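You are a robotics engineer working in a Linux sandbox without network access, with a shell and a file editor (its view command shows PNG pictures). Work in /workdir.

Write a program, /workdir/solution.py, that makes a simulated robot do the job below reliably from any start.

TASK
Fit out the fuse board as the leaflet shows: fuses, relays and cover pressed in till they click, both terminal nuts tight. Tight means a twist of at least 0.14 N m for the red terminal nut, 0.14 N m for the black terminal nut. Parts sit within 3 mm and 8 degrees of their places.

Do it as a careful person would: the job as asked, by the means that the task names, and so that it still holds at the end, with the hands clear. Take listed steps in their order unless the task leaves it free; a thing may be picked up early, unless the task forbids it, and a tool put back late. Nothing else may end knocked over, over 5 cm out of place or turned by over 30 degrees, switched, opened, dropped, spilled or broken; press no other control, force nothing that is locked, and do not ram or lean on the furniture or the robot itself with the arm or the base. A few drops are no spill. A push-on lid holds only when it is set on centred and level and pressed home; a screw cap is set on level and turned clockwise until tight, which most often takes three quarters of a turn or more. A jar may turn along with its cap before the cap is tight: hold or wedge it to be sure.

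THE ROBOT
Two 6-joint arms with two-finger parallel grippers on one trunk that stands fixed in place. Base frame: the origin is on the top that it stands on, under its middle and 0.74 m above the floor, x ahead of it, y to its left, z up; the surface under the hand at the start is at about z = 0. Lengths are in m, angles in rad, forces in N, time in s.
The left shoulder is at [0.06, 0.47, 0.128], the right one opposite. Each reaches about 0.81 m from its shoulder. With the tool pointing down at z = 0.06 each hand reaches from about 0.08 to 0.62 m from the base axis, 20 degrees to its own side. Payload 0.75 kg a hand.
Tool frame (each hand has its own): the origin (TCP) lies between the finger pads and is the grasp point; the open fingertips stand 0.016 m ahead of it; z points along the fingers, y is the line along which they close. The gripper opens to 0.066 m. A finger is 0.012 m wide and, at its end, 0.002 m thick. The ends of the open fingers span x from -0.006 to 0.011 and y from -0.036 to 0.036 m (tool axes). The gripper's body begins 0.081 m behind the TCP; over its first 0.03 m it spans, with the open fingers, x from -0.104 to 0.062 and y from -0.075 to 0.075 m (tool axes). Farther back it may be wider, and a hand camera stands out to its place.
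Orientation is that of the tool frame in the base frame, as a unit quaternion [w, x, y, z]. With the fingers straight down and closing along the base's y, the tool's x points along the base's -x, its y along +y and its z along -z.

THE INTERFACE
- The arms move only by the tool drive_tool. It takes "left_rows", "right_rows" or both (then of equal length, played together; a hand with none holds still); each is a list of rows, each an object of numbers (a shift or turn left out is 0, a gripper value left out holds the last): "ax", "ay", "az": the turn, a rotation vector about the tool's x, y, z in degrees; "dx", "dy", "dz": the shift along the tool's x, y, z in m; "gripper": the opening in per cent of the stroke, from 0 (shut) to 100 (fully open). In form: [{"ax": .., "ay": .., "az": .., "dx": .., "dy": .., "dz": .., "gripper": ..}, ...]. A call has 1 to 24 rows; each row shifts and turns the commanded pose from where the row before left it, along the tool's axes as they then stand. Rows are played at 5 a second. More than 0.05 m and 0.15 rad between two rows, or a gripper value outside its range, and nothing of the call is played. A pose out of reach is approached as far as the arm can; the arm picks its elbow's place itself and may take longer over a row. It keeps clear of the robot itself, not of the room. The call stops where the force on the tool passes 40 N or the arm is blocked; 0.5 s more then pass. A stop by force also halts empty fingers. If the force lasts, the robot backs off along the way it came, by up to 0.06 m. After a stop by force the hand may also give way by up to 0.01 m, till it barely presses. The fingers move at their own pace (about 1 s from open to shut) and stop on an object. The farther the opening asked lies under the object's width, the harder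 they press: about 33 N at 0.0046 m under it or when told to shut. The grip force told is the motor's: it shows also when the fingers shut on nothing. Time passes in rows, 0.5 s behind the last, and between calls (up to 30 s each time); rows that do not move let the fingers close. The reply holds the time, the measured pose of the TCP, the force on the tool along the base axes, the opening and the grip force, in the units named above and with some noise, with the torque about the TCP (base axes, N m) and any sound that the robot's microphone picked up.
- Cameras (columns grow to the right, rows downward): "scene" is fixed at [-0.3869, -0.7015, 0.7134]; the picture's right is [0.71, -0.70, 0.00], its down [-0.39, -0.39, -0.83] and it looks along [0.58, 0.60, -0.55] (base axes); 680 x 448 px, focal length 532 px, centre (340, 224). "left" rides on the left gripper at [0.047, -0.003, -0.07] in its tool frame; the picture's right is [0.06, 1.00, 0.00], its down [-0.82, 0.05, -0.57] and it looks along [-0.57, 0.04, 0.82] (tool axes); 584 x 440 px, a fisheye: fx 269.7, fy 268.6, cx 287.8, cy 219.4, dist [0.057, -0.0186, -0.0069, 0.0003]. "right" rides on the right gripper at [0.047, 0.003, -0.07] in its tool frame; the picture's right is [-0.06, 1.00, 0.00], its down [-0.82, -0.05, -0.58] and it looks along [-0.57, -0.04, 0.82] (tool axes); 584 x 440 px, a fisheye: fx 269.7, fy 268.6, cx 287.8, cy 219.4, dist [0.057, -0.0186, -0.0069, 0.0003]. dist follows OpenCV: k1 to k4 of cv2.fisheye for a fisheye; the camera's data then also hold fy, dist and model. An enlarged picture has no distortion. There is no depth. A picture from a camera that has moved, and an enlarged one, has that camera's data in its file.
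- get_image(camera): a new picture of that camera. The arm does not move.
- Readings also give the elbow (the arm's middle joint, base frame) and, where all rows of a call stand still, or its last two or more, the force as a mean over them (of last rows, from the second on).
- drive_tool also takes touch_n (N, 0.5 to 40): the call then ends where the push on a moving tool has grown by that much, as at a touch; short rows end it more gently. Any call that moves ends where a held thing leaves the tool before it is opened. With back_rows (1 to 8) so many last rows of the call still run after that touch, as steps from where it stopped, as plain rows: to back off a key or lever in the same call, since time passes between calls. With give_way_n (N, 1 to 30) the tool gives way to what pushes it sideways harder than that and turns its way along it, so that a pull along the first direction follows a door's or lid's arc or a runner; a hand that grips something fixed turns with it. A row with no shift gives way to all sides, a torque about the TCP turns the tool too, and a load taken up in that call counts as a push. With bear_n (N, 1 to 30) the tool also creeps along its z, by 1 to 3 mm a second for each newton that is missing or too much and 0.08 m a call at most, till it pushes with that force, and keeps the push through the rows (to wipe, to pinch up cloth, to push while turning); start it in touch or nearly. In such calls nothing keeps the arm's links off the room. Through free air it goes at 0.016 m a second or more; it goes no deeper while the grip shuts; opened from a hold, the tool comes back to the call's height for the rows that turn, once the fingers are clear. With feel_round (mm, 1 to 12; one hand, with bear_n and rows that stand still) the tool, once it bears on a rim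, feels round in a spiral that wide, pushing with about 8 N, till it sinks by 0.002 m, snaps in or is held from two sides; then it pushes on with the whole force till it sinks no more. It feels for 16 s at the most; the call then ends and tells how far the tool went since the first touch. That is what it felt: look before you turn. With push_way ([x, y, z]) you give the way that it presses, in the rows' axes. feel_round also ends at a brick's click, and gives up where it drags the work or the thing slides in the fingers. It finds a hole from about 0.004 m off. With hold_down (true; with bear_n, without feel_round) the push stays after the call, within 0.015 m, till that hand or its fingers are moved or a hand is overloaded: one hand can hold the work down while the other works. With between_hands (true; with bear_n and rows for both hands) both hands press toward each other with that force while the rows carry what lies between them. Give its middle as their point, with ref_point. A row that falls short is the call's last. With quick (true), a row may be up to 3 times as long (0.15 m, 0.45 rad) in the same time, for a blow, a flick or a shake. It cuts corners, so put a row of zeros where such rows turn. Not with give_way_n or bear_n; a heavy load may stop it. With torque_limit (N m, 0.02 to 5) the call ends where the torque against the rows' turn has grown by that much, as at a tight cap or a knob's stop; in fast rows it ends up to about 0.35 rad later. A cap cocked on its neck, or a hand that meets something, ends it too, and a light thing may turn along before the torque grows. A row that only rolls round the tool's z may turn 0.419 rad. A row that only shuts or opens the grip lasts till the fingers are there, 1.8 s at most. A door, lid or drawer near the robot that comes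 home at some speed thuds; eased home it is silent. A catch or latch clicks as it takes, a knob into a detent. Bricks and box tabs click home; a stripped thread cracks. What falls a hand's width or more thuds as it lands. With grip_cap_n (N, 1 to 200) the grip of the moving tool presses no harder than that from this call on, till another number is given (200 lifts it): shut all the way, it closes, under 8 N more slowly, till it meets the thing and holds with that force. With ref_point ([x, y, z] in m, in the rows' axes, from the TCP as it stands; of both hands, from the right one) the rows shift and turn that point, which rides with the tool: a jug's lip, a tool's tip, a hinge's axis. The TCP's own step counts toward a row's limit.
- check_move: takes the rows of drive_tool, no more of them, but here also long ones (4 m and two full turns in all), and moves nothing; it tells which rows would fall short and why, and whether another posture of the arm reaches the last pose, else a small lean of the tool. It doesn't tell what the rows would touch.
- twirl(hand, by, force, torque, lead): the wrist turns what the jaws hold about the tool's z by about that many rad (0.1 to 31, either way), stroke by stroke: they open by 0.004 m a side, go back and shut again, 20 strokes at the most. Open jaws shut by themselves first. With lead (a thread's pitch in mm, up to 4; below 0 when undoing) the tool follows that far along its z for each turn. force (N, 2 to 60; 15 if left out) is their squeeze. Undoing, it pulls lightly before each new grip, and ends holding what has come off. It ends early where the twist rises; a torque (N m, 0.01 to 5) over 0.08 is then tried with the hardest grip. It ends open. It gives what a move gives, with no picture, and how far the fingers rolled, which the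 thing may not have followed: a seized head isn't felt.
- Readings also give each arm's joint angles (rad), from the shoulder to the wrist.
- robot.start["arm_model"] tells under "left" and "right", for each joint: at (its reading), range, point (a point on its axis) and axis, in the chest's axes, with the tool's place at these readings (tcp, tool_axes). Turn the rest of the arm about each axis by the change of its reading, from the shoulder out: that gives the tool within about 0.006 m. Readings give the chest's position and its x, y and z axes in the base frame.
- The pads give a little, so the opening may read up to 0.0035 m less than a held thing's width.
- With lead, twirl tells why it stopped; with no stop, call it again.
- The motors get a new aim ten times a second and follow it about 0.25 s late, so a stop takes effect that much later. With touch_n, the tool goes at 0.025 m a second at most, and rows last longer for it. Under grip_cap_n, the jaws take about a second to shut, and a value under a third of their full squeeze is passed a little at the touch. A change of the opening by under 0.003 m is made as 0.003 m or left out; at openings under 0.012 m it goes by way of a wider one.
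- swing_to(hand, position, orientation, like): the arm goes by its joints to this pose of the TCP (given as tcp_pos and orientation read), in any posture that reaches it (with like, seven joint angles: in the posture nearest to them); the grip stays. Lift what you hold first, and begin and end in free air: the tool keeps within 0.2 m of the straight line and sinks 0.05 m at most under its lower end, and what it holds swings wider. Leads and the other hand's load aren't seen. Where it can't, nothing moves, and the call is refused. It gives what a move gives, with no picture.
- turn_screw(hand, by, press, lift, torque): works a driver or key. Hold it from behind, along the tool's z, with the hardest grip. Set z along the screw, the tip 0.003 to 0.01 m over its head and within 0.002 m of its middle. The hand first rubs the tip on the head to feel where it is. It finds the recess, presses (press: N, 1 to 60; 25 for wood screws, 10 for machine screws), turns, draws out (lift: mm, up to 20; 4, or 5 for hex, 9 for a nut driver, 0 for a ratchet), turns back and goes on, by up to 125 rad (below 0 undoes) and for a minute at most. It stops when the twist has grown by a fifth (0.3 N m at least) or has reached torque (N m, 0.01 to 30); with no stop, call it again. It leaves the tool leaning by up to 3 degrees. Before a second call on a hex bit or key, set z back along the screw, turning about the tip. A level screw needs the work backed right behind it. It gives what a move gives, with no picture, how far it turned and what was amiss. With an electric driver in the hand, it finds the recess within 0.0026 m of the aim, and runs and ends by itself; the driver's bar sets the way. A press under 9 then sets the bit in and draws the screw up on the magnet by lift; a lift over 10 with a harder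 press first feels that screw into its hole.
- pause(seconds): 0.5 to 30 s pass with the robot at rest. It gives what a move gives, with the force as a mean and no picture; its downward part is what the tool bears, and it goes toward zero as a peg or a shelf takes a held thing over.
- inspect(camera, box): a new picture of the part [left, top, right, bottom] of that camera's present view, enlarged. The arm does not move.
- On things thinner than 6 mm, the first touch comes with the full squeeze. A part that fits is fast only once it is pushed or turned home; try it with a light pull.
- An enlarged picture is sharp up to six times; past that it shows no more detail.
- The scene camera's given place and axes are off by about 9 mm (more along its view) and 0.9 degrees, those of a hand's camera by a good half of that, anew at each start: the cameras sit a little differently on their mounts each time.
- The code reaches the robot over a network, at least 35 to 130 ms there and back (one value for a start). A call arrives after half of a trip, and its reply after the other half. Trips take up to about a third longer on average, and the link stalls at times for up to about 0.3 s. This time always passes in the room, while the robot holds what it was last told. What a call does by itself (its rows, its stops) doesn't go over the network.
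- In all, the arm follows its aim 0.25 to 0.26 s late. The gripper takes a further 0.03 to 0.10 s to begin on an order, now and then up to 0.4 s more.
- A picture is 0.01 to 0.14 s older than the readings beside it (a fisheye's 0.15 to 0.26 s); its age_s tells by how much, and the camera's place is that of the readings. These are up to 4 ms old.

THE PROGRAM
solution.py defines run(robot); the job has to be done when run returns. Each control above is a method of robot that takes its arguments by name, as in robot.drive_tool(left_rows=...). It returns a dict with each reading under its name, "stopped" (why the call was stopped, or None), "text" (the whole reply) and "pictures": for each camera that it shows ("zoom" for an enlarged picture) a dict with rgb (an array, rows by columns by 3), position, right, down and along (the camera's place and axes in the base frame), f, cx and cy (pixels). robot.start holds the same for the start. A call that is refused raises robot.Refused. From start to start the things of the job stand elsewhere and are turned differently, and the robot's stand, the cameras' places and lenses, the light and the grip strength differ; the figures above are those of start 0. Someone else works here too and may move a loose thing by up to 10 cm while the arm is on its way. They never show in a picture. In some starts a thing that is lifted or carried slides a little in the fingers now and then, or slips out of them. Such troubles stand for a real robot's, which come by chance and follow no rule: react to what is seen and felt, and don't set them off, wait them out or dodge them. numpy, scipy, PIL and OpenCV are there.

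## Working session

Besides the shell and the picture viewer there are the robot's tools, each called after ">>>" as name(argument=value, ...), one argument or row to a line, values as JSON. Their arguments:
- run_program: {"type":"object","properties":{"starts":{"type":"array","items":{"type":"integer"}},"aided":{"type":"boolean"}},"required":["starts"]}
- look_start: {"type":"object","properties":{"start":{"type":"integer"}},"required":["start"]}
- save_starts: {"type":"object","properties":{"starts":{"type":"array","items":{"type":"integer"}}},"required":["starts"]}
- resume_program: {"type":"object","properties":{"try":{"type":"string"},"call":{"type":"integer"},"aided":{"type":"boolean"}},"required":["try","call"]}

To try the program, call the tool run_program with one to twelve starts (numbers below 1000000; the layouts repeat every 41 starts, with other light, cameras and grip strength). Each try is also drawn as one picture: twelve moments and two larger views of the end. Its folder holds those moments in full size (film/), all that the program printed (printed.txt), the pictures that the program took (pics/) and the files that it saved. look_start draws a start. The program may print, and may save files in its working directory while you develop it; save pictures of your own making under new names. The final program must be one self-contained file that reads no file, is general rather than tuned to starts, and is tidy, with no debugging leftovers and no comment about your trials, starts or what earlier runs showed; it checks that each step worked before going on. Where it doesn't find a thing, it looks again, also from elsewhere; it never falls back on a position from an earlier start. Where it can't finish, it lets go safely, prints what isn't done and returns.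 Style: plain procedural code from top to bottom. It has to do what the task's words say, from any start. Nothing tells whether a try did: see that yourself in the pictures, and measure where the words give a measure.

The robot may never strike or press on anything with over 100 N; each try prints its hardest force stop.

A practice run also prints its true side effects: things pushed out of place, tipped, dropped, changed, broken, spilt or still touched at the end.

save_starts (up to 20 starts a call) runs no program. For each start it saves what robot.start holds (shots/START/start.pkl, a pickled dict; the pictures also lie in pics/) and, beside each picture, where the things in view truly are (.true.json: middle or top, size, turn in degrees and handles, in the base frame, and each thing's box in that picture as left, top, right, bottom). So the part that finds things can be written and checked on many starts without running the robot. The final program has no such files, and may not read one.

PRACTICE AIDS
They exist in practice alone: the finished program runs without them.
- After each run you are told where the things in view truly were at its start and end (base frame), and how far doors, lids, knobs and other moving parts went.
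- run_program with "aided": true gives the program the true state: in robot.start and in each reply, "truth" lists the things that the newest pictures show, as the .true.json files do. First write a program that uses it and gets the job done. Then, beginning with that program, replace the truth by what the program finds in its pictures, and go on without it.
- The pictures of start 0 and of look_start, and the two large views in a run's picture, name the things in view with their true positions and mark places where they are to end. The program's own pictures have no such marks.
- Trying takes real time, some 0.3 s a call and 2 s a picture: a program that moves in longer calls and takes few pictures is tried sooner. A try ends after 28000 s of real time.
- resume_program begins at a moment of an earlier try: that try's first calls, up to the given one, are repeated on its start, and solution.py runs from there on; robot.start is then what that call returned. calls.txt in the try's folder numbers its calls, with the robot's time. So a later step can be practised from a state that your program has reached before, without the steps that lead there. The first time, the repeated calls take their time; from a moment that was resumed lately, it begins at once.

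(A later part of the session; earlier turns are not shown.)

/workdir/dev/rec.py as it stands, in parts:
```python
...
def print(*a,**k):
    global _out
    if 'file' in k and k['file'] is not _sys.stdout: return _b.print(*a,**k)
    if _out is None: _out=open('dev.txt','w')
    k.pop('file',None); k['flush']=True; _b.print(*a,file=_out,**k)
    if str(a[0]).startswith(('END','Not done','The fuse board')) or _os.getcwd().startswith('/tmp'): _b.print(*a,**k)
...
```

>>> run_program(
  starts=[40,233,238,239,240,500,777,1003,4116,8203,31415,123456],
)

```text
start 40: the program ran to its end; ended at 1342 s after 765 calls; force stops 0; side effects: none; picture: runs/055_start40/film.png
truly, at the start (base frame, m): blue fuse middle [0.2, 0.039, 0.005], turned 69.0 degrees; red fuse middle [0.279, 0.168, 0.005], turned -35.0 degrees; orange fuse middle [0.48, 0.173, 0.005], turned 80.0 degrees; green fuse middle [0.479, 0.115, 0.005], turned -167.0 degrees; yellow fuse middle [0.497, 0.008, 0.005], turned 106.0 degrees; green fuse middle [0.076, 0.09, 0.005], turned 118.0 degrees; yellow fuse middle [0.46, 0.332, 0.005], turned 155.0 degrees; orange fuse middle [0.244, 0.368, 0.005], turned -98.0 degrees; black relay middle [0.431, 0.469, 0.018], turned 83.0 degrees; cream relay middle [0.385, 0.372, 0.018], turned 57.0 degrees; red terminal nut middle [0.221, -0.377, 0.008], turned -128.0 degrees; black terminal nut middle [0.234, -0.124, 0.008], turned -98.0 degrees; fuse cover middle [0.392, -0.343, 0.033], turned 41.0 degrees; leaflet middle [0.638, -0.028, 0.133], turned -93.0 degrees
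truly, at the end (base frame, m): blue fuse middle [0.384, 0.106, 0.043], turned -91.0 degrees; red fuse middle [0.384, 0.073, 0.043], turned -90.0 degrees; orange fuse middle [0.384, 0.04, 0.044], turned -90.0 degrees; green fuse middle [0.336, 0.073, 0.043], turned -90.0 degrees; yellow fuse middle [0.336, 0.106, 0.044], turned -90.0 degrees; green fuse middle [0.384, 0.007, 0.043], turned 90.0 degrees; yellow fuse middle [0.336, 0.04, 0.043], turned -91.0 degrees; orange fuse middle [0.336, 0.007, 0.043], turned -90.0 degrees; black relay middle [0.386, -0.04, 0.044], turned 91.0 degrees; cream relay middle [0.334, -0.04, 0.044], turned 90.0 degrees; red terminal nut middle [0.396, -0.11, 0.038], turned 115.0 degrees; black terminal nut middle [0.324, -0.11, 0.038], turned -97.0 degrees; fuse cover middle [0.36, 0.028, 0.053], turned -90.0 degrees
The fuse board is fitted out.

start 233: the program ran to its end; ended at 1350 s after 777 calls; force stops 0; side effects: none; picture: runs/055_start233/film.png
truly, at the start (base frame, m): blue fuse middle [0.495, -0.027, 0.005], turned 75.0 degrees; red fuse middle [0.463, 0.027, 0.005], turned 128.0 degrees; orange fuse middle [0.184, 0.012, 0.005], turned 110.0 degrees; green fuse middle [0.239, 0.205, 0.005], turned 105.0 degrees; yellow fuse middle [0.19, 0.072, 0.005], turned -162.0 degrees; green fuse middle [0.424, 0.279, 0.009], turned 180.0 degrees; yellow fuse middle [0.501, 0.185, 0.005], turned -17.0 degrees; orange fuse middle [0.386, 0.427, 0.005], turned -42.0 degrees; black relay middle [0.155, 0.338, 0.018], turned -140.0 degrees; cream relay middle [0.268, 0.385, 0.018], turned -91.0 degrees; red terminal nut middle [0.183, -0.093, 0.008], turned -81.0 degrees; black terminal nut middle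 [0.211, -0.347, 0.008], turned -154.0 degrees; fuse cover middle [0.41, -0.303, 0.033], turned -136.0 degrees; leaflet middle [0.65, 0.122, 0.133], turned -88.0 degrees
truly, at the end (base frame, m): blue fuse middle [0.384, 0.106, 0.043], turned 90.0 degrees; red fuse middle [0.384, 0.073, 0.044], turned -90.0 degrees; orange fuse middle [0.336, 0.007, 0.043], turned 90.0 degrees; green fuse middle [0.336, 0.073, 0.043], turned 90.0 degrees; yellow fuse middle [0.336, 0.106, 0.044], turned -89.0 degrees; green fuse middle [0.384, 0.007, 0.043], turned -90.0 degrees; yellow fuse middle [0.336, 0.04, 0.043], turned -90.0 degrees; orange fuse middle [0.384, 0.039, 0.043], turned -90.0 degrees; black relay middle [0.386, -0.04, 0.044], turned 88.0 degrees; cream relay middle [0.334, -0.04, 0.044], turned 90.0 degrees; red terminal nut middle [0.396, -0.11, 0.038], turned -114.0 degrees; black terminal nut middle [0.324, -0.11, 0.038], turned -154.0 degrees; fuse cover middle [0.36, 0.028, 0.053], turned 90.0 degrees
The fuse board is fitted out.

start 238: the program ran to its end; ended at 1359 s after 832 calls; force stops 0; side effects: none; picture: runs/055_start238/film.png
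truly, at the start (base frame, m): blue fuse middle [0.412, 0.203, 0.005], turned 146.0 degrees; red fuse middle [0.158, 0.127, 0.005], turned 55.0 degrees; orange fuse middle [0.409, 0.133, 0.005], turned 7.0 degrees; green fuse middle [0.238, 0.379, 0.005], turned 95.0 degrees; yellow fuse middle [0.405, 0.03, 0.005], turned -155.0 degrees; green fuse middle [0.068, -0.073, 0.005], turned -8.0 degrees; yellow fuse middle [0.423, 0.272, 0.005], turned 136.0 degrees; orange fuse middle [0.331, 0.126, 0.005], turned 110.0 degrees; black relay middle [0.289, 0.357, 0.018], turned -139.0 degrees; cream relay middle [0.206, -0.023, 0.018], turned -59.0 degrees; red terminal nut middle [0.36, -0.234, 0.008], turned -11.0 degrees; black terminal nut middle [0.11, -0.274, 0.008], turned -57.0 degrees; fuse cover middle [0.26, -0.341, 0.033], turned -176.0 degrees; leaflet middle [0.569, 0.005, 0.133], turned -94.0 degrees
truly, at the end (base frame, m): blue fuse middle [0.334, 0.056, 0.043], turned -90.0 degrees; red fuse middle [0.334, 0.023, 0.043], turned -90.0 degrees; orange fuse middle [0.334, -0.01, 0.043], turned -90.0 degrees; green fuse middle [0.286, 0.023, 0.043], turned 90.0 degrees; yellow fuse middle [0.286, -0.01, 0.043], turned -90.0 degrees; green fuse middle [0.334, -0.043, 0.043], turned 90.0 degrees; yellow fuse middle [0.286, 0.056, 0.044], turned -90.0 degrees; orange fuse middle [0.286, -0.043, 0.043], turned -90.0 degrees; black relay middle [0.336, -0.09, 0.044], turned -89.0 degrees; cream relay middle [0.284, -0.09, 0.045], turned -91.0 degrees; red terminal nut middle [0.346, -0.16, 0.038], turned -12.0 degrees; black terminal nut middle [0.274, -0.16, 0.038], turned 138.0 degrees; fuse cover middle [0.31, -0.022, 0.053], turned -90.0 degrees
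The fuse board is fitted out.

start 239: the program ran to its end; ended at 1845 s after 1394 calls; force stops 0; side effects: none; picture: runs/055_start239/film.png
truly, at the start (base frame, m): blue fuse middle [0.344, 0.316, 0.005], turned -150.0 degrees; red fuse middle [0.473, 0.108, 0.005], turned 49.0 degrees; orange fuse middle [0.267, -0.024, 0.005], turned 26.0 degrees; green fuse middle [0.413, 0.064, 0.005], turned -19.0 degrees; yellow fuse middle [0.12, 0.036, 0.005], turned 166.0 degrees; green fuse middle [0.16, -0.179, 0.005], turned 118.0 degrees; yellow fuse middle [0.18, -0.086, 0.005], turned 45.0 degrees; orange fuse middle [0.463, -0.014, 0.005], turned -60.0 degrees; black relay middle [0.289, 0.321, 0.018], turned 177.0 degrees; cream relay middle [0.185, 0.243, 0.018], turned -43.0 degrees; red terminal nut middle [0.213, -0.234, 0.008], turned -114.0 degrees; black terminal nut middle [0.356, -0.473, 0.008], turned 77.0 degrees; fuse cover middle [0.323, -0.354, 0.033], turned 15.0 degrees; leaflet middle [0.618, -0.07, 0.133], turned -89.0 degrees
truly, at the end (base frame, m): blue fuse middle [0.384, 0.006, 0.044], turned -91.0 degrees; red fuse middle [0.384, -0.027, 0.043], turned -91.0 degrees; orange fuse middle [0.384, -0.06, 0.043], turned 89.0 degrees; green fuse middle [0.336, -0.027, 0.043], turned -91.0 degrees; yellow fuse middle [0.336, 0.006, 0.043], turned -91.0 degrees; green fuse middle [0.384, -0.093, 0.043], turned 91.0 degrees; yellow fuse middle [0.336, -0.06, 0.043], turned 90.0 degrees; orange fuse middle [0.336, -0.093, 0.043], turned -91.0 degrees; black relay middle [0.386, -0.14, 0.045], turned -90.0 degrees; cream relay middle [0.334, -0.14, 0.044], turned 90.0 degrees; red terminal nut middle [0.396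, -0.21, 0.038], turned -143.0 degrees; black terminal nut middle [0.324, -0.21, 0.038], turned 118.0 degrees; fuse cover middle [0.36, -0.072, 0.053], turned 90.0 degrees
Setback with the yellow fuse: it has turned in the fingers.
Setback with the yellow fuse: it has turned in the fingers.
Setback with the yellow fuse: it has turned in the fingers.
Setback with the yellow fuse: it has turned in the fingers.
Setback with the black relay: it has slid too far in the fingers.
Setback with the black terminal nut: it does not go in.
The fuse board is fitted out.

start 240: the program ran to its end; ended at 1435 s after 1077 calls; force stops 0; side effects: none; picture: runs/055_start240/film.png
truly, at the start (base frame, m): blue fuse middle [0.538, 0.322, 0.005], turned -158.0 degrees; red fuse middle [0.239, 0.339, 0.005], turned 73.0 degrees; orange fuse middle [0.159, 0.304, 0.005], turned -29.0 degrees; green fuse middle [0.453, 0.247, 0.005], turned 150.0 degrees; yellow fuse middle [0.418, 0.178, 0.005], turned -138.0 degrees; green fuse middle [0.211, 0.067, 0.005], turned -71.0 degrees; yellow fuse middle [0.214, 0.186, 0.005], turned -96.0 degrees; orange fuse middle [0.335, 0.361, 0.011], turned -90.0 degrees; black relay middle [0.294, 0.419, 0.018], turned 64.0 degrees; cream relay middle [0.426, 0.319, 0.018], turned -14.0 degrees; red terminal nut middle [0.126, -0.359, 0.008], turned 156.0 degrees; black terminal nut middle [0.223, 0.123, 0.008], turned -126.0 degrees; fuse cover middle [0.338, -0.297, 0.033], turned -58.0 degrees; leaflet middle [0.627, 0.066, 0.133], turned -88.0 degrees
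truly, at the end (base frame, m): blue fuse middle [0.384, 0.106, 0.043], turned -90.0 degrees; red fuse middle [0.384, 0.073, 0.043], turned -91.0 degrees; orange fuse middle [0.336, 0.007, 0.043], turned -90.0 degrees; green fuse middle [0.384, 0.007, 0.044], turned -91.0 degrees; yellow fuse middle [0.336, 0.106, 0.043], turned -91.0 degrees; green fuse middle [0.336, 0.073, 0.043], turned 90.0 degrees; yellow fuse middle [0.336, 0.04, 0.043], turned -90.0 degrees; orange fuse middle [0.384, 0.04, 0.043], turned -90.0 degrees; black relay middle [0.386, -0.04, 0.044], turned 89.0 degrees; cream relay middle [0.334, -0.04, 0.045], turned 90.0 degrees; red terminal nut middle [0.396, -0.11, 0.038], turned -59.0 degrees; black terminal nut middle [0.324, -0.11, 0.038], turned 146.0 degrees; fuse cover middle [0.36, 0.028, 0.053], turned -90.0 degrees
The fuse board is fitted out.

start 500: the program ran to its end; ended at 1429 s after 869 calls; force stops 0; side effects: none; picture: runs/055_start500/film.png
truly, at the start (base frame, m): blue fuse middle [0.176, 0.13, 0.005], turned -1.0 degrees; red fuse middle [0.265, 0.077, 0.005], turned -41.0 degrees; orange fuse middle [0.248, -0.094, 0.005], turned 12.0 degrees; green fuse middle [0.195, 0.2, 0.005], turned -145.0 degrees; yellow fuse middle [0.235, 0.01, 0.005], turned -72.0 degrees; green fuse middle [0.481, -0.078, 0.005], turned -102.0 degrees; yellow fuse middle [0.518, 0.134, 0.005], turned 141.0 degrees; orange fuse middle [0.257, 0.188, 0.005], turned 86.0 degrees; black relay middle [0.092, 0.128, 0.018], turned -112.0 degrees; cream relay middle [0.391, 0.269, 0.018], turned 79.0 degrees; red terminal nut middle [0.195, -0.249, 0.008], turned -143.0 degrees; black terminal nut middle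 [0.21, -0.492, 0.008], turned 146.0 degrees; fuse cover middle [0.371, -0.342, 0.033], turned -178.0 degrees; leaflet middle [0.645, -0.131, 0.133], turned -88.0 degrees
truly, at the end (base frame, m): blue fuse middle [0.384, 0.006, 0.043], turned -91.0 degrees; red fuse middle [0.384, -0.027, 0.043], turned -90.0 degrees; orange fuse middle [0.384, -0.06, 0.043], turned 90.0 degrees; green fuse middle [0.336, -0.027, 0.043], turned -90.0 degrees; yellow fuse middle [0.336, 0.006, 0.043], turned -90.0 degrees; green fuse middle [0.384, -0.093, 0.043], turned 90.0 degrees; yellow fuse middle [0.336, -0.06, 0.043], turned -90.0 degrees; orange fuse middle [0.336, -0.093, 0.043], turned -90.0 degrees; black relay middle [0.386, -0.14, 0.045], turned -90.0 degrees; cream relay middle [0.334, -0.14, 0.044], turned -88.0 degrees; red terminal nut middle [0.396, -0.21, 0.038], turned 33.0 degrees; black terminal nut middle [0.324, -0.21, 0.038], turned -19.0 degrees; fuse cover middle [0.36, -0.072, 0.053], turned -90.0 degrees
The fuse board is fitted out.

start 777: the program ran to its end; ended at 1221 s after 641 calls; force stops 0; side effects: none; picture: runs/055_start777/film.png
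truly, at the start (base frame, m): blue fuse middle [0.108, 0.094, 0.005], turned 160.0 degrees; red fuse middle [0.246, 0.308, 0.005], turned -173.0 degrees; orange fuse middle [0.142, -0.056, 0.005], turned 62.0 degrees; green fuse middle [0.333, 0.374, 0.005], turned 13.0 degrees; yellow fuse middle [0.523, 0.299, 0.005], turned -32.0 degrees; green fuse middle [0.253, -0.012, 0.005], turned 85.0 degrees; yellow fuse middle [0.377, 0.1, 0.008], turned 90.0 degrees; orange fuse middle [0.197, 0.017, 0.005], turned 77.0 degrees; cream relay middle [0.155, 0.204, 0.018], turned 154.0 degrees; red terminal nut middle [0.09, -0.208, 0.008], turned 19.0 degrees; black terminal nut middle [0.279, -0.487, 0.008], turned -154.0 degrees; fuse cover middle [0.481, -0.418, 0.033], turned -79.0 degrees; leaflet middle [0.605, -0.042, 0.133], turned -94.0 degrees
truly, at the end (base frame, m): blue fuse middle [0.384, 0.006, 0.043], turned -90.0 degrees; red fuse middle [0.384, -0.027, 0.043], turned -90.0 degrees; orange fuse middle [0.336, -0.093, 0.043], turned 90.0 degrees; green fuse middle [0.336, -0.027, 0.043], turned -89.0 degrees; yellow fuse middle [0.336, 0.006, 0.043], turned -89.0 degrees; green fuse middle [0.384, -0.093, 0.043], turned 90.0 degrees; yellow fuse middle [0.336, -0.06, 0.043], turned -90.0 degrees; orange fuse middle [0.384, -0.06, 0.043], turned -90.0 degrees; black relay middle [0.386, -0.14, 0.044], turned 90.0 degrees; cream relay middle [0.334, -0.14, 0.044], turned -91.0 degrees; red terminal nut middle [0.396, -0.21, 0.038], turned -41.0 degrees; black terminal nut middle [0.324, -0.21, 0.038], turned -103.0 degrees; fuse cover middle [0.36, -0.072, 0.053], turned -90.0 degrees
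The fuse board is fitted out.

start 1003: the program ran to its end; ended at 1276 s after 805 calls; force stops 0; side effects: none; picture: runs/055_start1003/film.png
truly, at the start (base frame, m): blue fuse middle [0.085, 0.293, 0.005], turned 28.0 degrees; red fuse middle [0.399, 0.118, 0.005], turned -113.0 degrees; orange fuse middle [0.115, 0.024, 0.005], turned -99.0 degrees; green fuse middle [0.18, 0.07, 0.005], turned -41.0 degrees; yellow fuse middle [0.171, 0.25, 0.005], turned -72.0 degrees; green fuse middle [-0.005, 0.184, 0.005], turned 25.0 degrees; yellow fuse middle [0.149, 0.167, 0.005], turned -77.0 degrees; orange fuse middle [0.401, -0.017, 0.005], turned -71.0 degrees; black relay middle [0.196, -0.051, 0.018], turned -72.0 degrees; cream relay middle [0.454, 0.081, 0.018], turned 98.0 degrees; red terminal nut middle [0.136, -0.043, 0.008], turned 3.0 degrees; black terminal nut middle [0.122, -0.15, 0.008], turned 8.0 degrees; fuse cover middle [0.418, -0.391, 0.033], turned -46.0 degrees; leaflet middle [0.603, 0.009, 0.133], turned -87.0 degrees
truly, at the end (base frame, m): blue fuse middle [0.334, 0.056, 0.043], turned -90.0 degrees; red fuse middle [0.334, 0.023, 0.043], turned -90.0 degrees; orange fuse middle [0.334, -0.01, 0.043], turned -90.0 degrees; green fuse middle [0.334, -0.043, 0.044], turned -92.0 degrees; yellow fuse middle [0.286, -0.011, 0.044], turned -91.0 degrees; green fuse middle [0.286, 0.023, 0.043], turned -90.0 degrees; yellow fuse middle [0.286, 0.056, 0.043], turned 91.0 degrees; orange fuse middle [0.286, -0.043, 0.043], turned 91.0 degrees; black relay middle [0.336, -0.09, 0.045], turned -90.0 degrees; cream relay middle [0.284, -0.091, 0.044], turned 90.0 degrees; red terminal nut middle [0.346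, -0.16, 0.038], turned -27.0 degrees; black terminal nut middle [0.274, -0.16, 0.038], turned -21.0 degrees; fuse cover middle [0.31, -0.022, 0.053], turned 90.0 degrees
Setback with the yellow fuse: it is not where it was.
The fuse board is fitted out.

start 4116: the program ran to its end; ended at 1266 s after 820 calls; force stops 0; side effects: none; picture: runs/055_start4116/film.png
truly, at the start (base frame, m): blue fuse middle [0.251, 0.388, 0.005], turned 5.0 degrees; red fuse middle [0.195, 0.317, 0.005], turned -137.0 degrees; orange fuse middle [0.509, 0.137, 0.005], turned 63.0 degrees; green fuse middle [0.556, 0.214, 0.005], turned -159.0 degrees; yellow fuse middle [0.523, 0.303, 0.005], turned 76.0 degrees; green fuse middle [0.096, 0.332, 0.005], turned -77.0 degrees; yellow fuse middle [0.247, 0.089, 0.005], turned -162.0 degrees; orange fuse middle [0.356, 0.196, 0.007], turned 93.0 degrees; black relay middle [0.445, 0.371, 0.018], turned -9.0 degrees; cream relay middle [0.196, 0.051, 0.018], turned 129.0 degrees; red terminal nut middle [0.206, -0.154, 0.008], turned -178.0 degrees; black terminal nut middle [0.262, -0.083, 0.008], turned 35.0 degrees; fuse cover middle [0.349, -0.343, 0.033], turned 90.0 degrees; leaflet middle [0.651, -0.071, 0.133], turned -92.0 degrees
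truly, at the end (base frame, m): blue fuse middle [0.384, 0.106, 0.043], turned -90.0 degrees; red fuse middle [0.384, 0.073, 0.043], turned -90.0 degrees; orange fuse middle [0.384, 0.04, 0.043], turned -90.0 degrees; green fuse middle [0.384, 0.007, 0.043], turned -90.0 degrees; yellow fuse middle [0.336, 0.106, 0.043], turned -90.0 degrees; green fuse middle [0.336, 0.073, 0.043], turned -90.0 degrees; yellow fuse middle [0.336, 0.04, 0.043], turned -90.0 degrees; orange fuse middle [0.336, 0.007, 0.044], turned -90.0 degrees; black relay middle [0.386, -0.04, 0.044], turned 89.0 degrees; cream relay middle [0.334, -0.04, 0.044], turned -90.0 degrees; red terminal nut middle [0.396, -0.11, 0.038], turned 152.0 degrees; black terminal nut middle [0.324, -0.11, 0.038], turned -39.0 degrees; fuse cover middle [0.36, 0.028, 0.053], turned 90.0 degrees
The fuse board is fitted out.

start 8203: the program ran to its end; ended at 1376 s after 967 calls; force stops 1, the hardest at 41 N; side effects: none; picture: runs/055_start8203/film.png
truly, at the start (base frame, m): blue fuse middle [0.134, 0.153, 0.005], turned -48.0 degrees; red fuse middle [0.467, 0.369, 0.005], turned -85.0 degrees; orange fuse middle [0.477, 0.187, 0.005], turned 149.0 degrees; green fuse middle [0.254, 0.377, 0.005], turned -71.0 degrees; yellow fuse middle [0.486, 0.256, 0.005], turned -20.0 degrees; green fuse middle [0.252, 0.023, 0.005], turned -177.0 degrees; yellow fuse middle [0.492, 0.482, 0.005], turned -23.0 degrees; orange fuse middle [0.24, 0.276, 0.005], turned 77.0 degrees; black relay middle [0.355, 0.566, 0.018], turned 106.0 degrees; cream relay middle [0.17, 0.368, 0.018], turned -6.0 degrees; red terminal nut middle [0.446, -0.086, 0.008], turned 75.0 degrees; black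 terminal nut middle [0.205, 0.143, 0.008], turned 133.0 degrees; fuse cover middle [0.103, -0.266, 0.033], turned 149.0 degrees
truly, at the end (base frame, m): blue fuse middle [0.385, 0.207, 0.046], turned -88.0 degrees; red fuse middle [0.384, 0.173, 0.045], turned 90.0 degrees; orange fuse middle [0.336, 0.107, 0.043], turned 90.0 degrees; green fuse middle [0.336, 0.173, 0.044], turned -90.0 degrees; yellow fuse middle [0.336, 0.206, 0.043], turned -90.0 degrees; green fuse middle [0.384, 0.107, 0.043], turned -90.0 degrees; yellow fuse middle [0.336, 0.14, 0.043], turned -90.0 degrees; orange fuse middle [0.384, 0.14, 0.043], turned -90.0 degrees; black relay middle [0.386, 0.061, 0.045], turned 90.0 degrees; cream relay middle [0.334, 0.06, 0.045], turned -90.0 degrees; red terminal nut middle [0.396, -0.01, 0.038], turned 56.0 degrees; black terminal nut middle [0.324, -0.01, 0.038], turned 17.0 degrees; fuse cover middle [0.36, 0.128, 0.053], turned -90.0 degrees
Setback with the orange fuse: it is not where it was.
Setback with the clear cover: the right arm was stopped: stopped in row 6 (right hand): the force on the tool passed its limit at 41 N (the readings are from after the stop); the commanded pose is now the measured one.
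The fuse board is fitted out.

start 31415: the program ran to its end; ended at 1476 s after 831 calls; force stops 0; side effects: none; picture: runs/055_start31415/film.png
truly, at the start (base frame, m): blue fuse middle [0.149, 0.272, 0.005], turned 114.0 degrees; red fuse middle [0.122, 0.02, 0.005], turned 5.0 degrees; orange fuse middle [0.349, 0.106, 0.013], turned 94.0 degrees; green fuse middle [0.12, 0.178, 0.005], turned -7.0 degrees; yellow fuse middle [0.237, 0.256, 0.005], turned -13.0 degrees; green fuse middle [0.227, 0.198, 0.005], turned -153.0 degrees; yellow fuse middle [0.218, -0.091, 0.005], turned -158.0 degrees; orange fuse middle [0.179, -0.142, 0.005], turned 5.0 degrees; black relay middle [0.423, 0.211, 0.018], turned -97.0 degrees; cream relay middle [0.515, 0.197, 0.018], turned 53.0 degrees; red terminal nut middle [0.222, -0.339, 0.008], turned -68.0 degrees; black terminal nut middle [0.233, -0.436, 0.008], turned 38.0 degrees; fuse cover middle [0.408, -0.385, 0.033], turned -95.0 degrees; leaflet middle [0.658, -0.08, 0.133], turned -88.0 degrees
truly, at the end (base frame, m): blue fuse middle [0.384, 0.006, 0.043], turned -90.0 degrees; red fuse middle [0.384, -0.027, 0.043], turned -90.0 degrees; orange fuse middle [0.336, -0.093, 0.043], turned -90.0 degrees; green fuse middle [0.336, -0.027, 0.043], turned -90.0 degrees; yellow fuse middle [0.336, -0.06, 0.043], turned -90.0 degrees; green fuse middle [0.384, -0.093, 0.043], turned -90.0 degrees; yellow fuse middle [0.336, 0.007, 0.044], turned 90.0 degrees; orange fuse middle [0.384, -0.06, 0.043], turned 91.0 degrees; black relay middle [0.386, -0.141, 0.045], turned -90.0 degrees; cream relay middle [0.334, -0.14, 0.044], turned 90.0 degrees; red terminal nut middle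 [0.396, -0.21, 0.038], turned 24.0 degrees; black terminal nut middle [0.324, -0.21, 0.038], turned -135.0 degrees; fuse cover middle [0.36, -0.072, 0.053], turned -90.0 degrees
The fuse board is fitted out.

start 123456: the program ran to its end; ended at 1683 s after 861 calls; force stops 0; side effects: none; picture: runs/055_start123456/film.png
truly, at the start (base frame, m): blue fuse middle [0.199, -0.017, 0.005], turned -10.0 degrees; red fuse middle [0.165, 0.304, 0.005], turned -118.0 degrees; orange fuse middle [0.437, 0.095, 0.005], turned 63.0 degrees; yellow fuse middle [0.248, 0.166, 0.026], turned 135.0 degrees; green fuse middle [0.108, 0.211, 0.005], turned -21.0 degrees; yellow fuse middle [0.128, 0.095, 0.005], turned 116.0 degrees; orange fuse middle [0.394, 0.35, 0.005], turned 102.0 degrees; black relay middle [0.316, 0.358, 0.018], turned 25.0 degrees; cream relay middle [0.203, 0.362, 0.018], turned 37.0 degrees; red terminal nut middle [0.108, -0.132, 0.008], turned 87.0 degrees; black terminal nut middle [0.272, -0.466, 0.008], turned 67.0 degrees; fuse cover middle [0.416, -0.342, 0.033], turned 97.0 degrees; leaflet middle [0.616, -0.103, 0.133], turned -90.0 degrees
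truly, at the end (base frame, m): blue fuse middle [0.334, 0.056, 0.043], turned -90.0 degrees; red fuse middle [0.334, 0.023, 0.043], turned -90.0 degrees; orange fuse middle [0.334, -0.01, 0.043], turned -90.0 degrees; green fuse middle [0.334, -0.043, 0.043], turned 90.0 degrees; yellow fuse middle [0.286, -0.01, 0.043], turned 90.0 degrees; green fuse middle [0.286, 0.023, 0.043], turned -90.0 degrees; yellow fuse middle [0.286, 0.056, 0.043], turned 89.0 degrees; orange fuse middle [0.286, -0.043, 0.043], turned -90.0 degrees; black relay middle [0.336, -0.091, 0.045], turned 90.0 degrees; cream relay middle [0.284, -0.09, 0.044], turned 90.0 degrees; red terminal nut middle [0.346, -0.16, 0.038], turned 56.0 degrees; black terminal nut middle [0.274, -0.16, 0.038], turned -36.0 degrees; fuse cover middle [0.31, -0.022, 0.053], turned 90.0 degrees
The fuse board is fitted out.
```

```bash
cd /workdir/runs/055_start8203; ls; cat printed.txt; head -5 calls.txt | cut -c1-300; grep -n -i "snap\|pop\|thud\|passed\|heard" calls.txt | cut -c1-260 | head -40; ls pics | head -8; ls pics | wc -l
```

```text
calls.txt
film
film.png
pics
printed.txt
solution.py
Setback with the orange fuse: it is not where it was.
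Setback with the clear cover: the right arm was stopped: stopped in row 6 (right hand): the force on the tool passed its limit at 41 N (the readings are from after the stop); the commanded pose is now the measured one.
The fuse board is fitted out.
1 2.2 s drive_tool
2 5.1 s drive_tool
3 5.2 s get_image
4 12.4 s drive_tool
5 13.2 s drive_tool
000_left.json
000_left.png
000_right.json
000_right.png
000_scene.json
000_scene.png
004_left.json
004_left.png
282
```

View /workdir/runs/055_start8203/film.png

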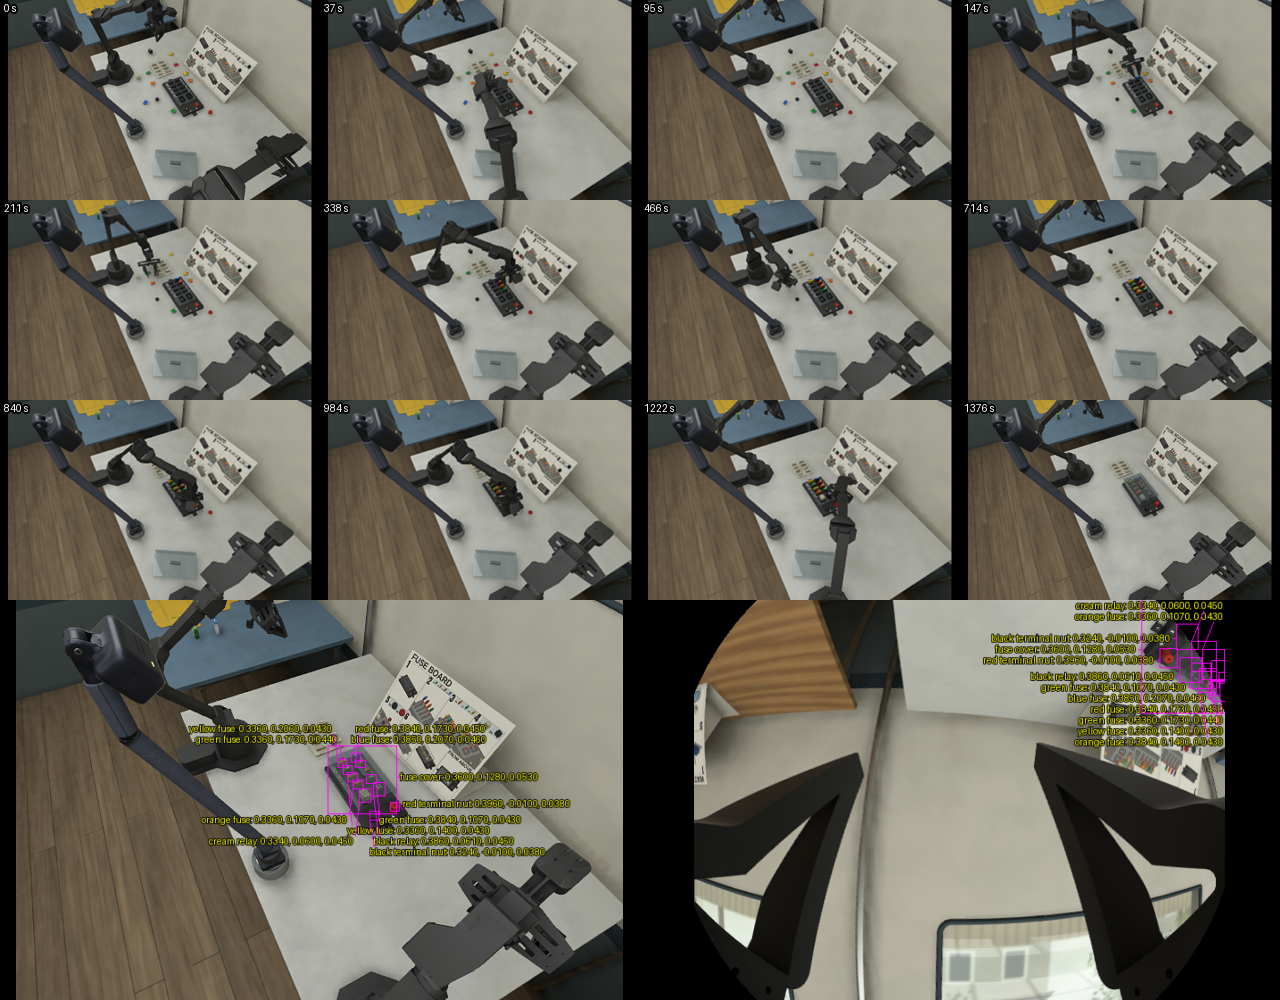

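```bash
cd /workdir/runs/055_start8203; grep -n get_image calls.txt | awk '{print $1,$2}' | tail -26 | tr '\n' ';'; echo; ls pics/*.png | tail -26 | tr '\n' ' '; echo; tail -75 calls.txt | awk '{printf "%s %s %s; ", $1,$2,substr($4,1,5)}'; cat pics/$(ls pics | grep json | tail -1) | head -c 900; cd /workdir/dev; cat > ps.py <<'E'
import sys,glob,cv2,numpy as np
run=sys.argv[1]; F=sorted((f for f in glob.glob(f'/workdir/runs/{run}/pics/*.png') if not f.split('/')[-1].startswith('000')),key=lambda f:int(f.split('/')[-1].split('_')[0]))
L=[l.split() for l in open(f'/workdir/runs/{run}/calls.txt') if 'get_image' in l]
z='-z' in sys.argv; R=[[int(x) for x in (a.split('-')*2)[:2]] for a in sys.argv[2:] if a!='-z']; ims=[]
for l,f in zip(L,F):
    if any(lo<=int(l[0])<=hi for lo,hi in R):
        im=(255*(cv2.imread(f)/255)**.6).astype(np.uint8)
        im=cv2.resize(im[70:240,180:405],None,fx=1.6,fy=1.6,interpolation=cv2.INTER_CUBIC) if z else cv2.resize(im[:400,52:532],None,fx=.75,fy=.75,interpolation=cv2.INTER_AREA)
        cv2.putText(im,f"{l[0]} {l[1]}s {f.split('_')[-1][0]}",(5,20),0,.6,(0,0,255),2); ims.append(im)
while len(ims)%4: ims.append(ims[0]*0)
cv2.imwrite('/workdir/view/a.png',np.vstack([np.hstack(ims[i:i+4]) for i in range(0,len(ims),4)])); print(len(L),len(F),len(ims))
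E
python3 ps.py 055_start8203 880-967
```

```text
651:651 833.2;653:653 836.7;655:655 838.4;730:730 1035.6;733:733 1041.5;735:735 1046.4;744:744 1056.9;746:746 1059.1;748:748 1060.7;817:817 1237.4;821:821 1241.0;825:825 1245.7;831:831 1252.7;834:834 1257.5;838:838 1264.5;846:846 1272.7;848:848 1276.3;915:915 1295.8;921:921 1302.8;923:923 1305.1;929:929 1313.6;933:933 1318.9;938:938 1335.0;949:949 1348.9;951:951 1354.5;953:953 1356.3;
pics/689_left.png pics/693_left.png pics/695_left.png pics/701_left.png pics/703_left.png pics/705_left.png pics/784_right.png pics/788_right.png pics/790_right.png pics/799_right.png pics/801_right.png pics/803_right.png pics/875_right.png pics/879_right.png pics/883_right.png pics/889_right.png pics/892_right.png pics/896_right.png pics/904_right.png pics/906_right.png pics/974_right.png pics/980_right.png pics/982_right.png pics/988_right.png pics/992_right.png pics/997_left.png 
893 1283.2 check; 894 1283.3 check; 895 1283.6 check; 896 1283.7 check; 897 1283.9 check; 898 1284.0 check; 899 1284.2 check; 900 1284.3 check; 901 1284.4 check; 902 1284.5 check; 903 1284.6 check; 904 1284.8 check; 905 1284.9 check; 906 1285.0 check; 907 1285.1 check; 908 1285.2 check; 909 1285.4 check; 910 1285.5 check; 911 1285.6 check; 912 1287.8 check; 913 1293.3 drive; 914 1295.7 drive; 915 1295.8 get_i; 916 1297.3 drive; 917 1298.5 drive; 918 1299.7 drive; 919 1300.9 drive; 920 1302.8 drive; 921 1302.8 get_i; 922 1305.0 drive; 923 1305.1 get_i; 924 1306.8 drive; 925 1308.2 drive; 926 1309.5 drive; 927 1311.4 drive; 928 1313.5 drive; 929 1313.6 get_i; 930 1313.8 check; 931 1314.0 check; 932 1318.8 drive; 933 1318.9 get_i; 934 1325.0 drive; 935 1328.2 drive; 936 1333.7 drive; 937 1335.0 drive; 938 1335.0 get_i; 939 1336.8 drive; 940 1338.3 drive; 941 1339.5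 drive; 942 1340.7 drive; 943 1341.9 drive; 944 1343.3 drive; 945 1344.5 drive; 946 1345.8 drive; 947 1347.0 drive; 948 1348.8 drive; 949 1348.9 get_i; 950 1354.4 drive; 951 1354.5 get_i; 952 1356.2 drive; 953 1356.3 get_i; 954 1357.9 drive; 955 1359.1 drive; 956 1360.3 drive; 957 1361.5 drive; 958 1363.2 drive; 959 1364.4 drive; 960 1365.4 drive; 961 1366.4 drive; 962 1367.4 drive; 963 1368.4 drive; 964 1369.5 drive; 965 1371.3 drive; 966 1375.0 drive; 967 1376.3 drive; {"position": [0.2129, -0.1135, 0.1599], "right": [-0.3861, -0.9223, 0.0183], "down": [-0.7257, 0.3159, 0.6112], "along": [-0.5695, 0.2228, -0.7913], "f": 269.7, "cx": 287.8, "cy": 219.4, "fy": 268.6, "dist": [0.057, -0.0186, -0.0069, 0.0003], "model": "fisheye", "age_s": 0.195}138 138 12
```

View /workdir/view/a.png

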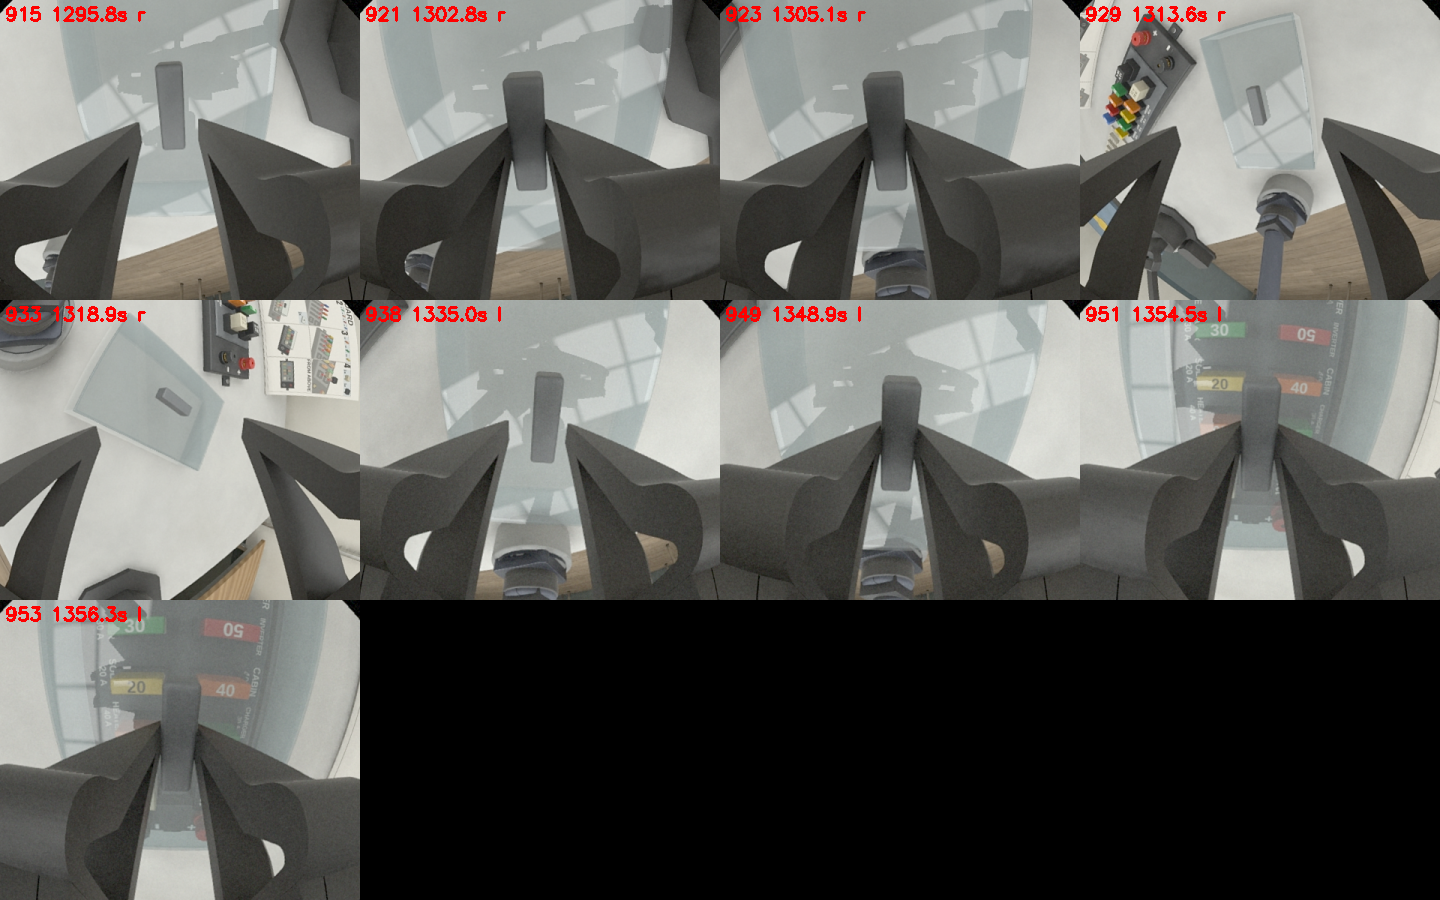

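```bash
cd /workdir/runs/055_start8203; sed -n '812,850p' calls.txt | awk '{printf "%s %s %s; ", $1,$2,substr($4,1,5)}'; echo; echo; sed -n '40,190p' calls.txt | grep -v check | awk '{printf "%s %s %s; ", $1,$2,substr($4,1,5)}'; cd /workdir/dev; python3 ps.py 055_start8203 812-850; cp ../view/a.png ../view/b.png;  python3 ps.py -z 055_start8203 70-200
```

```text
812 1230.6 drive; 813 1231.4 drive; 814 1232.4 drive; 815 1234.3 drive; 816 1237.3 drive; 817 1237.4 get_i; 818 1237.6 check; 819 1237.7 check; 820 1240.9 drive; 821 1241.0 get_i; 822 1241.7 check; 823 1241.9 check; 824 1245.6 drive; 825 1245.7 get_i; 826 1247.2 drive; 827 1248.4 drive; 828 1249.6 drive; 829 1250.8 drive; 830 1252.6 drive; 831 1252.7 get_i; 832 1253.6 check; 833 1257.4 drive; 834 1257.5 get_i; 835 1259.8 drive; 836 1260.5 check; 837 1264.3 drive; 838 1264.5 get_i; 839 1266.0 drive; 840 1267.4 drive; 841 1268.4 drive; 842 1270.2 drive; 843 1270.3 check; 844 1270.5 check; 845 1272.5 drive; 846 1272.7 get_i; 847 1276.2 drive; 848 1276.3 get_i; 849 1277.2 check; 850 1277.4 check; 

41 87.2 drive; 42 87.3 get_i; 43 95.5 drive; 44 98.3 drive; 45 98.4 get_i; 46 103.3 drive; 47 107.4 drive; 48 107.5 get_i; 49 113.2 drive; 50 113.3 get_i; 53 116.1 drive; 54 116.2 get_i; 60 123.8 drive; 61 125.2 drive; 62 125.3 get_i; 63 127.0 drive; 64 128.2 drive; 65 129.4 drive; 66 130.5 drive; 67 132.5 drive; 68 132.6 get_i; 70 139.0 drive; 71 140.6 drive; 72 140.7 get_i; 73 142.2 drive; 74 142.3 get_i; 75 143.7 drive; 76 144.9 drive; 77 146.1 drive; 78 147.3 drive; 79 149.2 drive; 80 150.8 drive; 81 151.8 drive; 82 152.6 drive; 83 153.8 drive; 84 155.6 drive; 85 157.7 drive; 86 157.8 get_i; 87 162.2 drive; 88 162.3 get_i; 89 167.5 drive; 90 167.6 get_i; 91 169.0 drive; 92 170.3 drive; 93 171.5 drive; 94 172.7 drive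; 95 173.9 drive; 96 175.2 drive; 97 176.2 drive; 98 178.0 drive; 99 178.1 get_i; 100 183.8 drive; 101 185.5 drive; 102 185.6 get_i; 103 187.2 drive; 104 187.2 get_i; 105 188.6 drive; 106 189.8 drive; 107 191.1 drive; 108 192.9 drive; 109 194.3 drive; 110 195.3 drive; 111 196.1 drive; 112 197.2 drive; 113 199.0 drive; 114 201.7 drive; 115 201.8 get_i; 116 205.2 drive; 117 205.3 get_i; 121 211.1 drive; 122 211.2 get_i; 123 212.6 drive; 124 213.9 drive; 125 215.1 drive; 126 216.3 drive; 127 217.5 drive; 128 218.5 drive; 129 220.6 drive; 130 220.7 get_i; 132 226.6 drive; 133 229.0 drive; 134 229.1 get_i; 135 230.8 drive; 136 230.9 get_i; 137 232.3 drive; 138 234.1 drive; 139 235.7 drive; 140 236.8 drive; 141 237.8 drive; 142 237.9 get_i; 143 239.1 drive; 144 241.1 drive; 145 246.6 drive; 146 247.8 drive; 147 249.1 drive; 148 250.7 drive; 149 251.9 drive; 150 253.7 drive; 151 254.7 drive; 152 255.8 drive; 153 257.6 drive; 154 259.5 drive; 155 259.6 get_i; 156 263.8 drive; 157 263.9 get_i; 161 272.8 drive; 162 272.9 get_i; 163 274.4 drive; 164 275.6 drive; 165 276.9 drive; 166 278.1 drive; 167 279.9 drive; 168 280.0 get_i; 169 282.1 drive; 170 282.3 get_i; 171 283.9 drive; 172 285.6 drive; 173 287.1 drive; 174 289.0 drive; 175 290.8 drive; 176 290.9 get_i; 177 294.2 drive; 178 294.3 get_i; 179 301.1 drive; 180 304.1 drive; 181 304.2 get_i; 182 305.6 drive; 183 306.9 drive; 184 308.1 drive; 185 309.3 drive; 186 310.5 drive; 187 312.3 drive; 188 312.4 get_i; 189 318.2 drive; 190 320.6 drive; 138 138 8Traceback (most recent call last):
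  File "/workdir/dev/ps.py", line 3, in <module>
    L=[l.split() for l in open(f'/workdir/runs/{run}/calls.txt') if 'get_image' in l]
                          ~~~~^^^^^^^^^^^^^^^^^^^^^^^^^^^^^^^^^^
FileNotFoundError: [Errno 2] No such file or directory: '/workdir/runs/-z/calls.txt'
```

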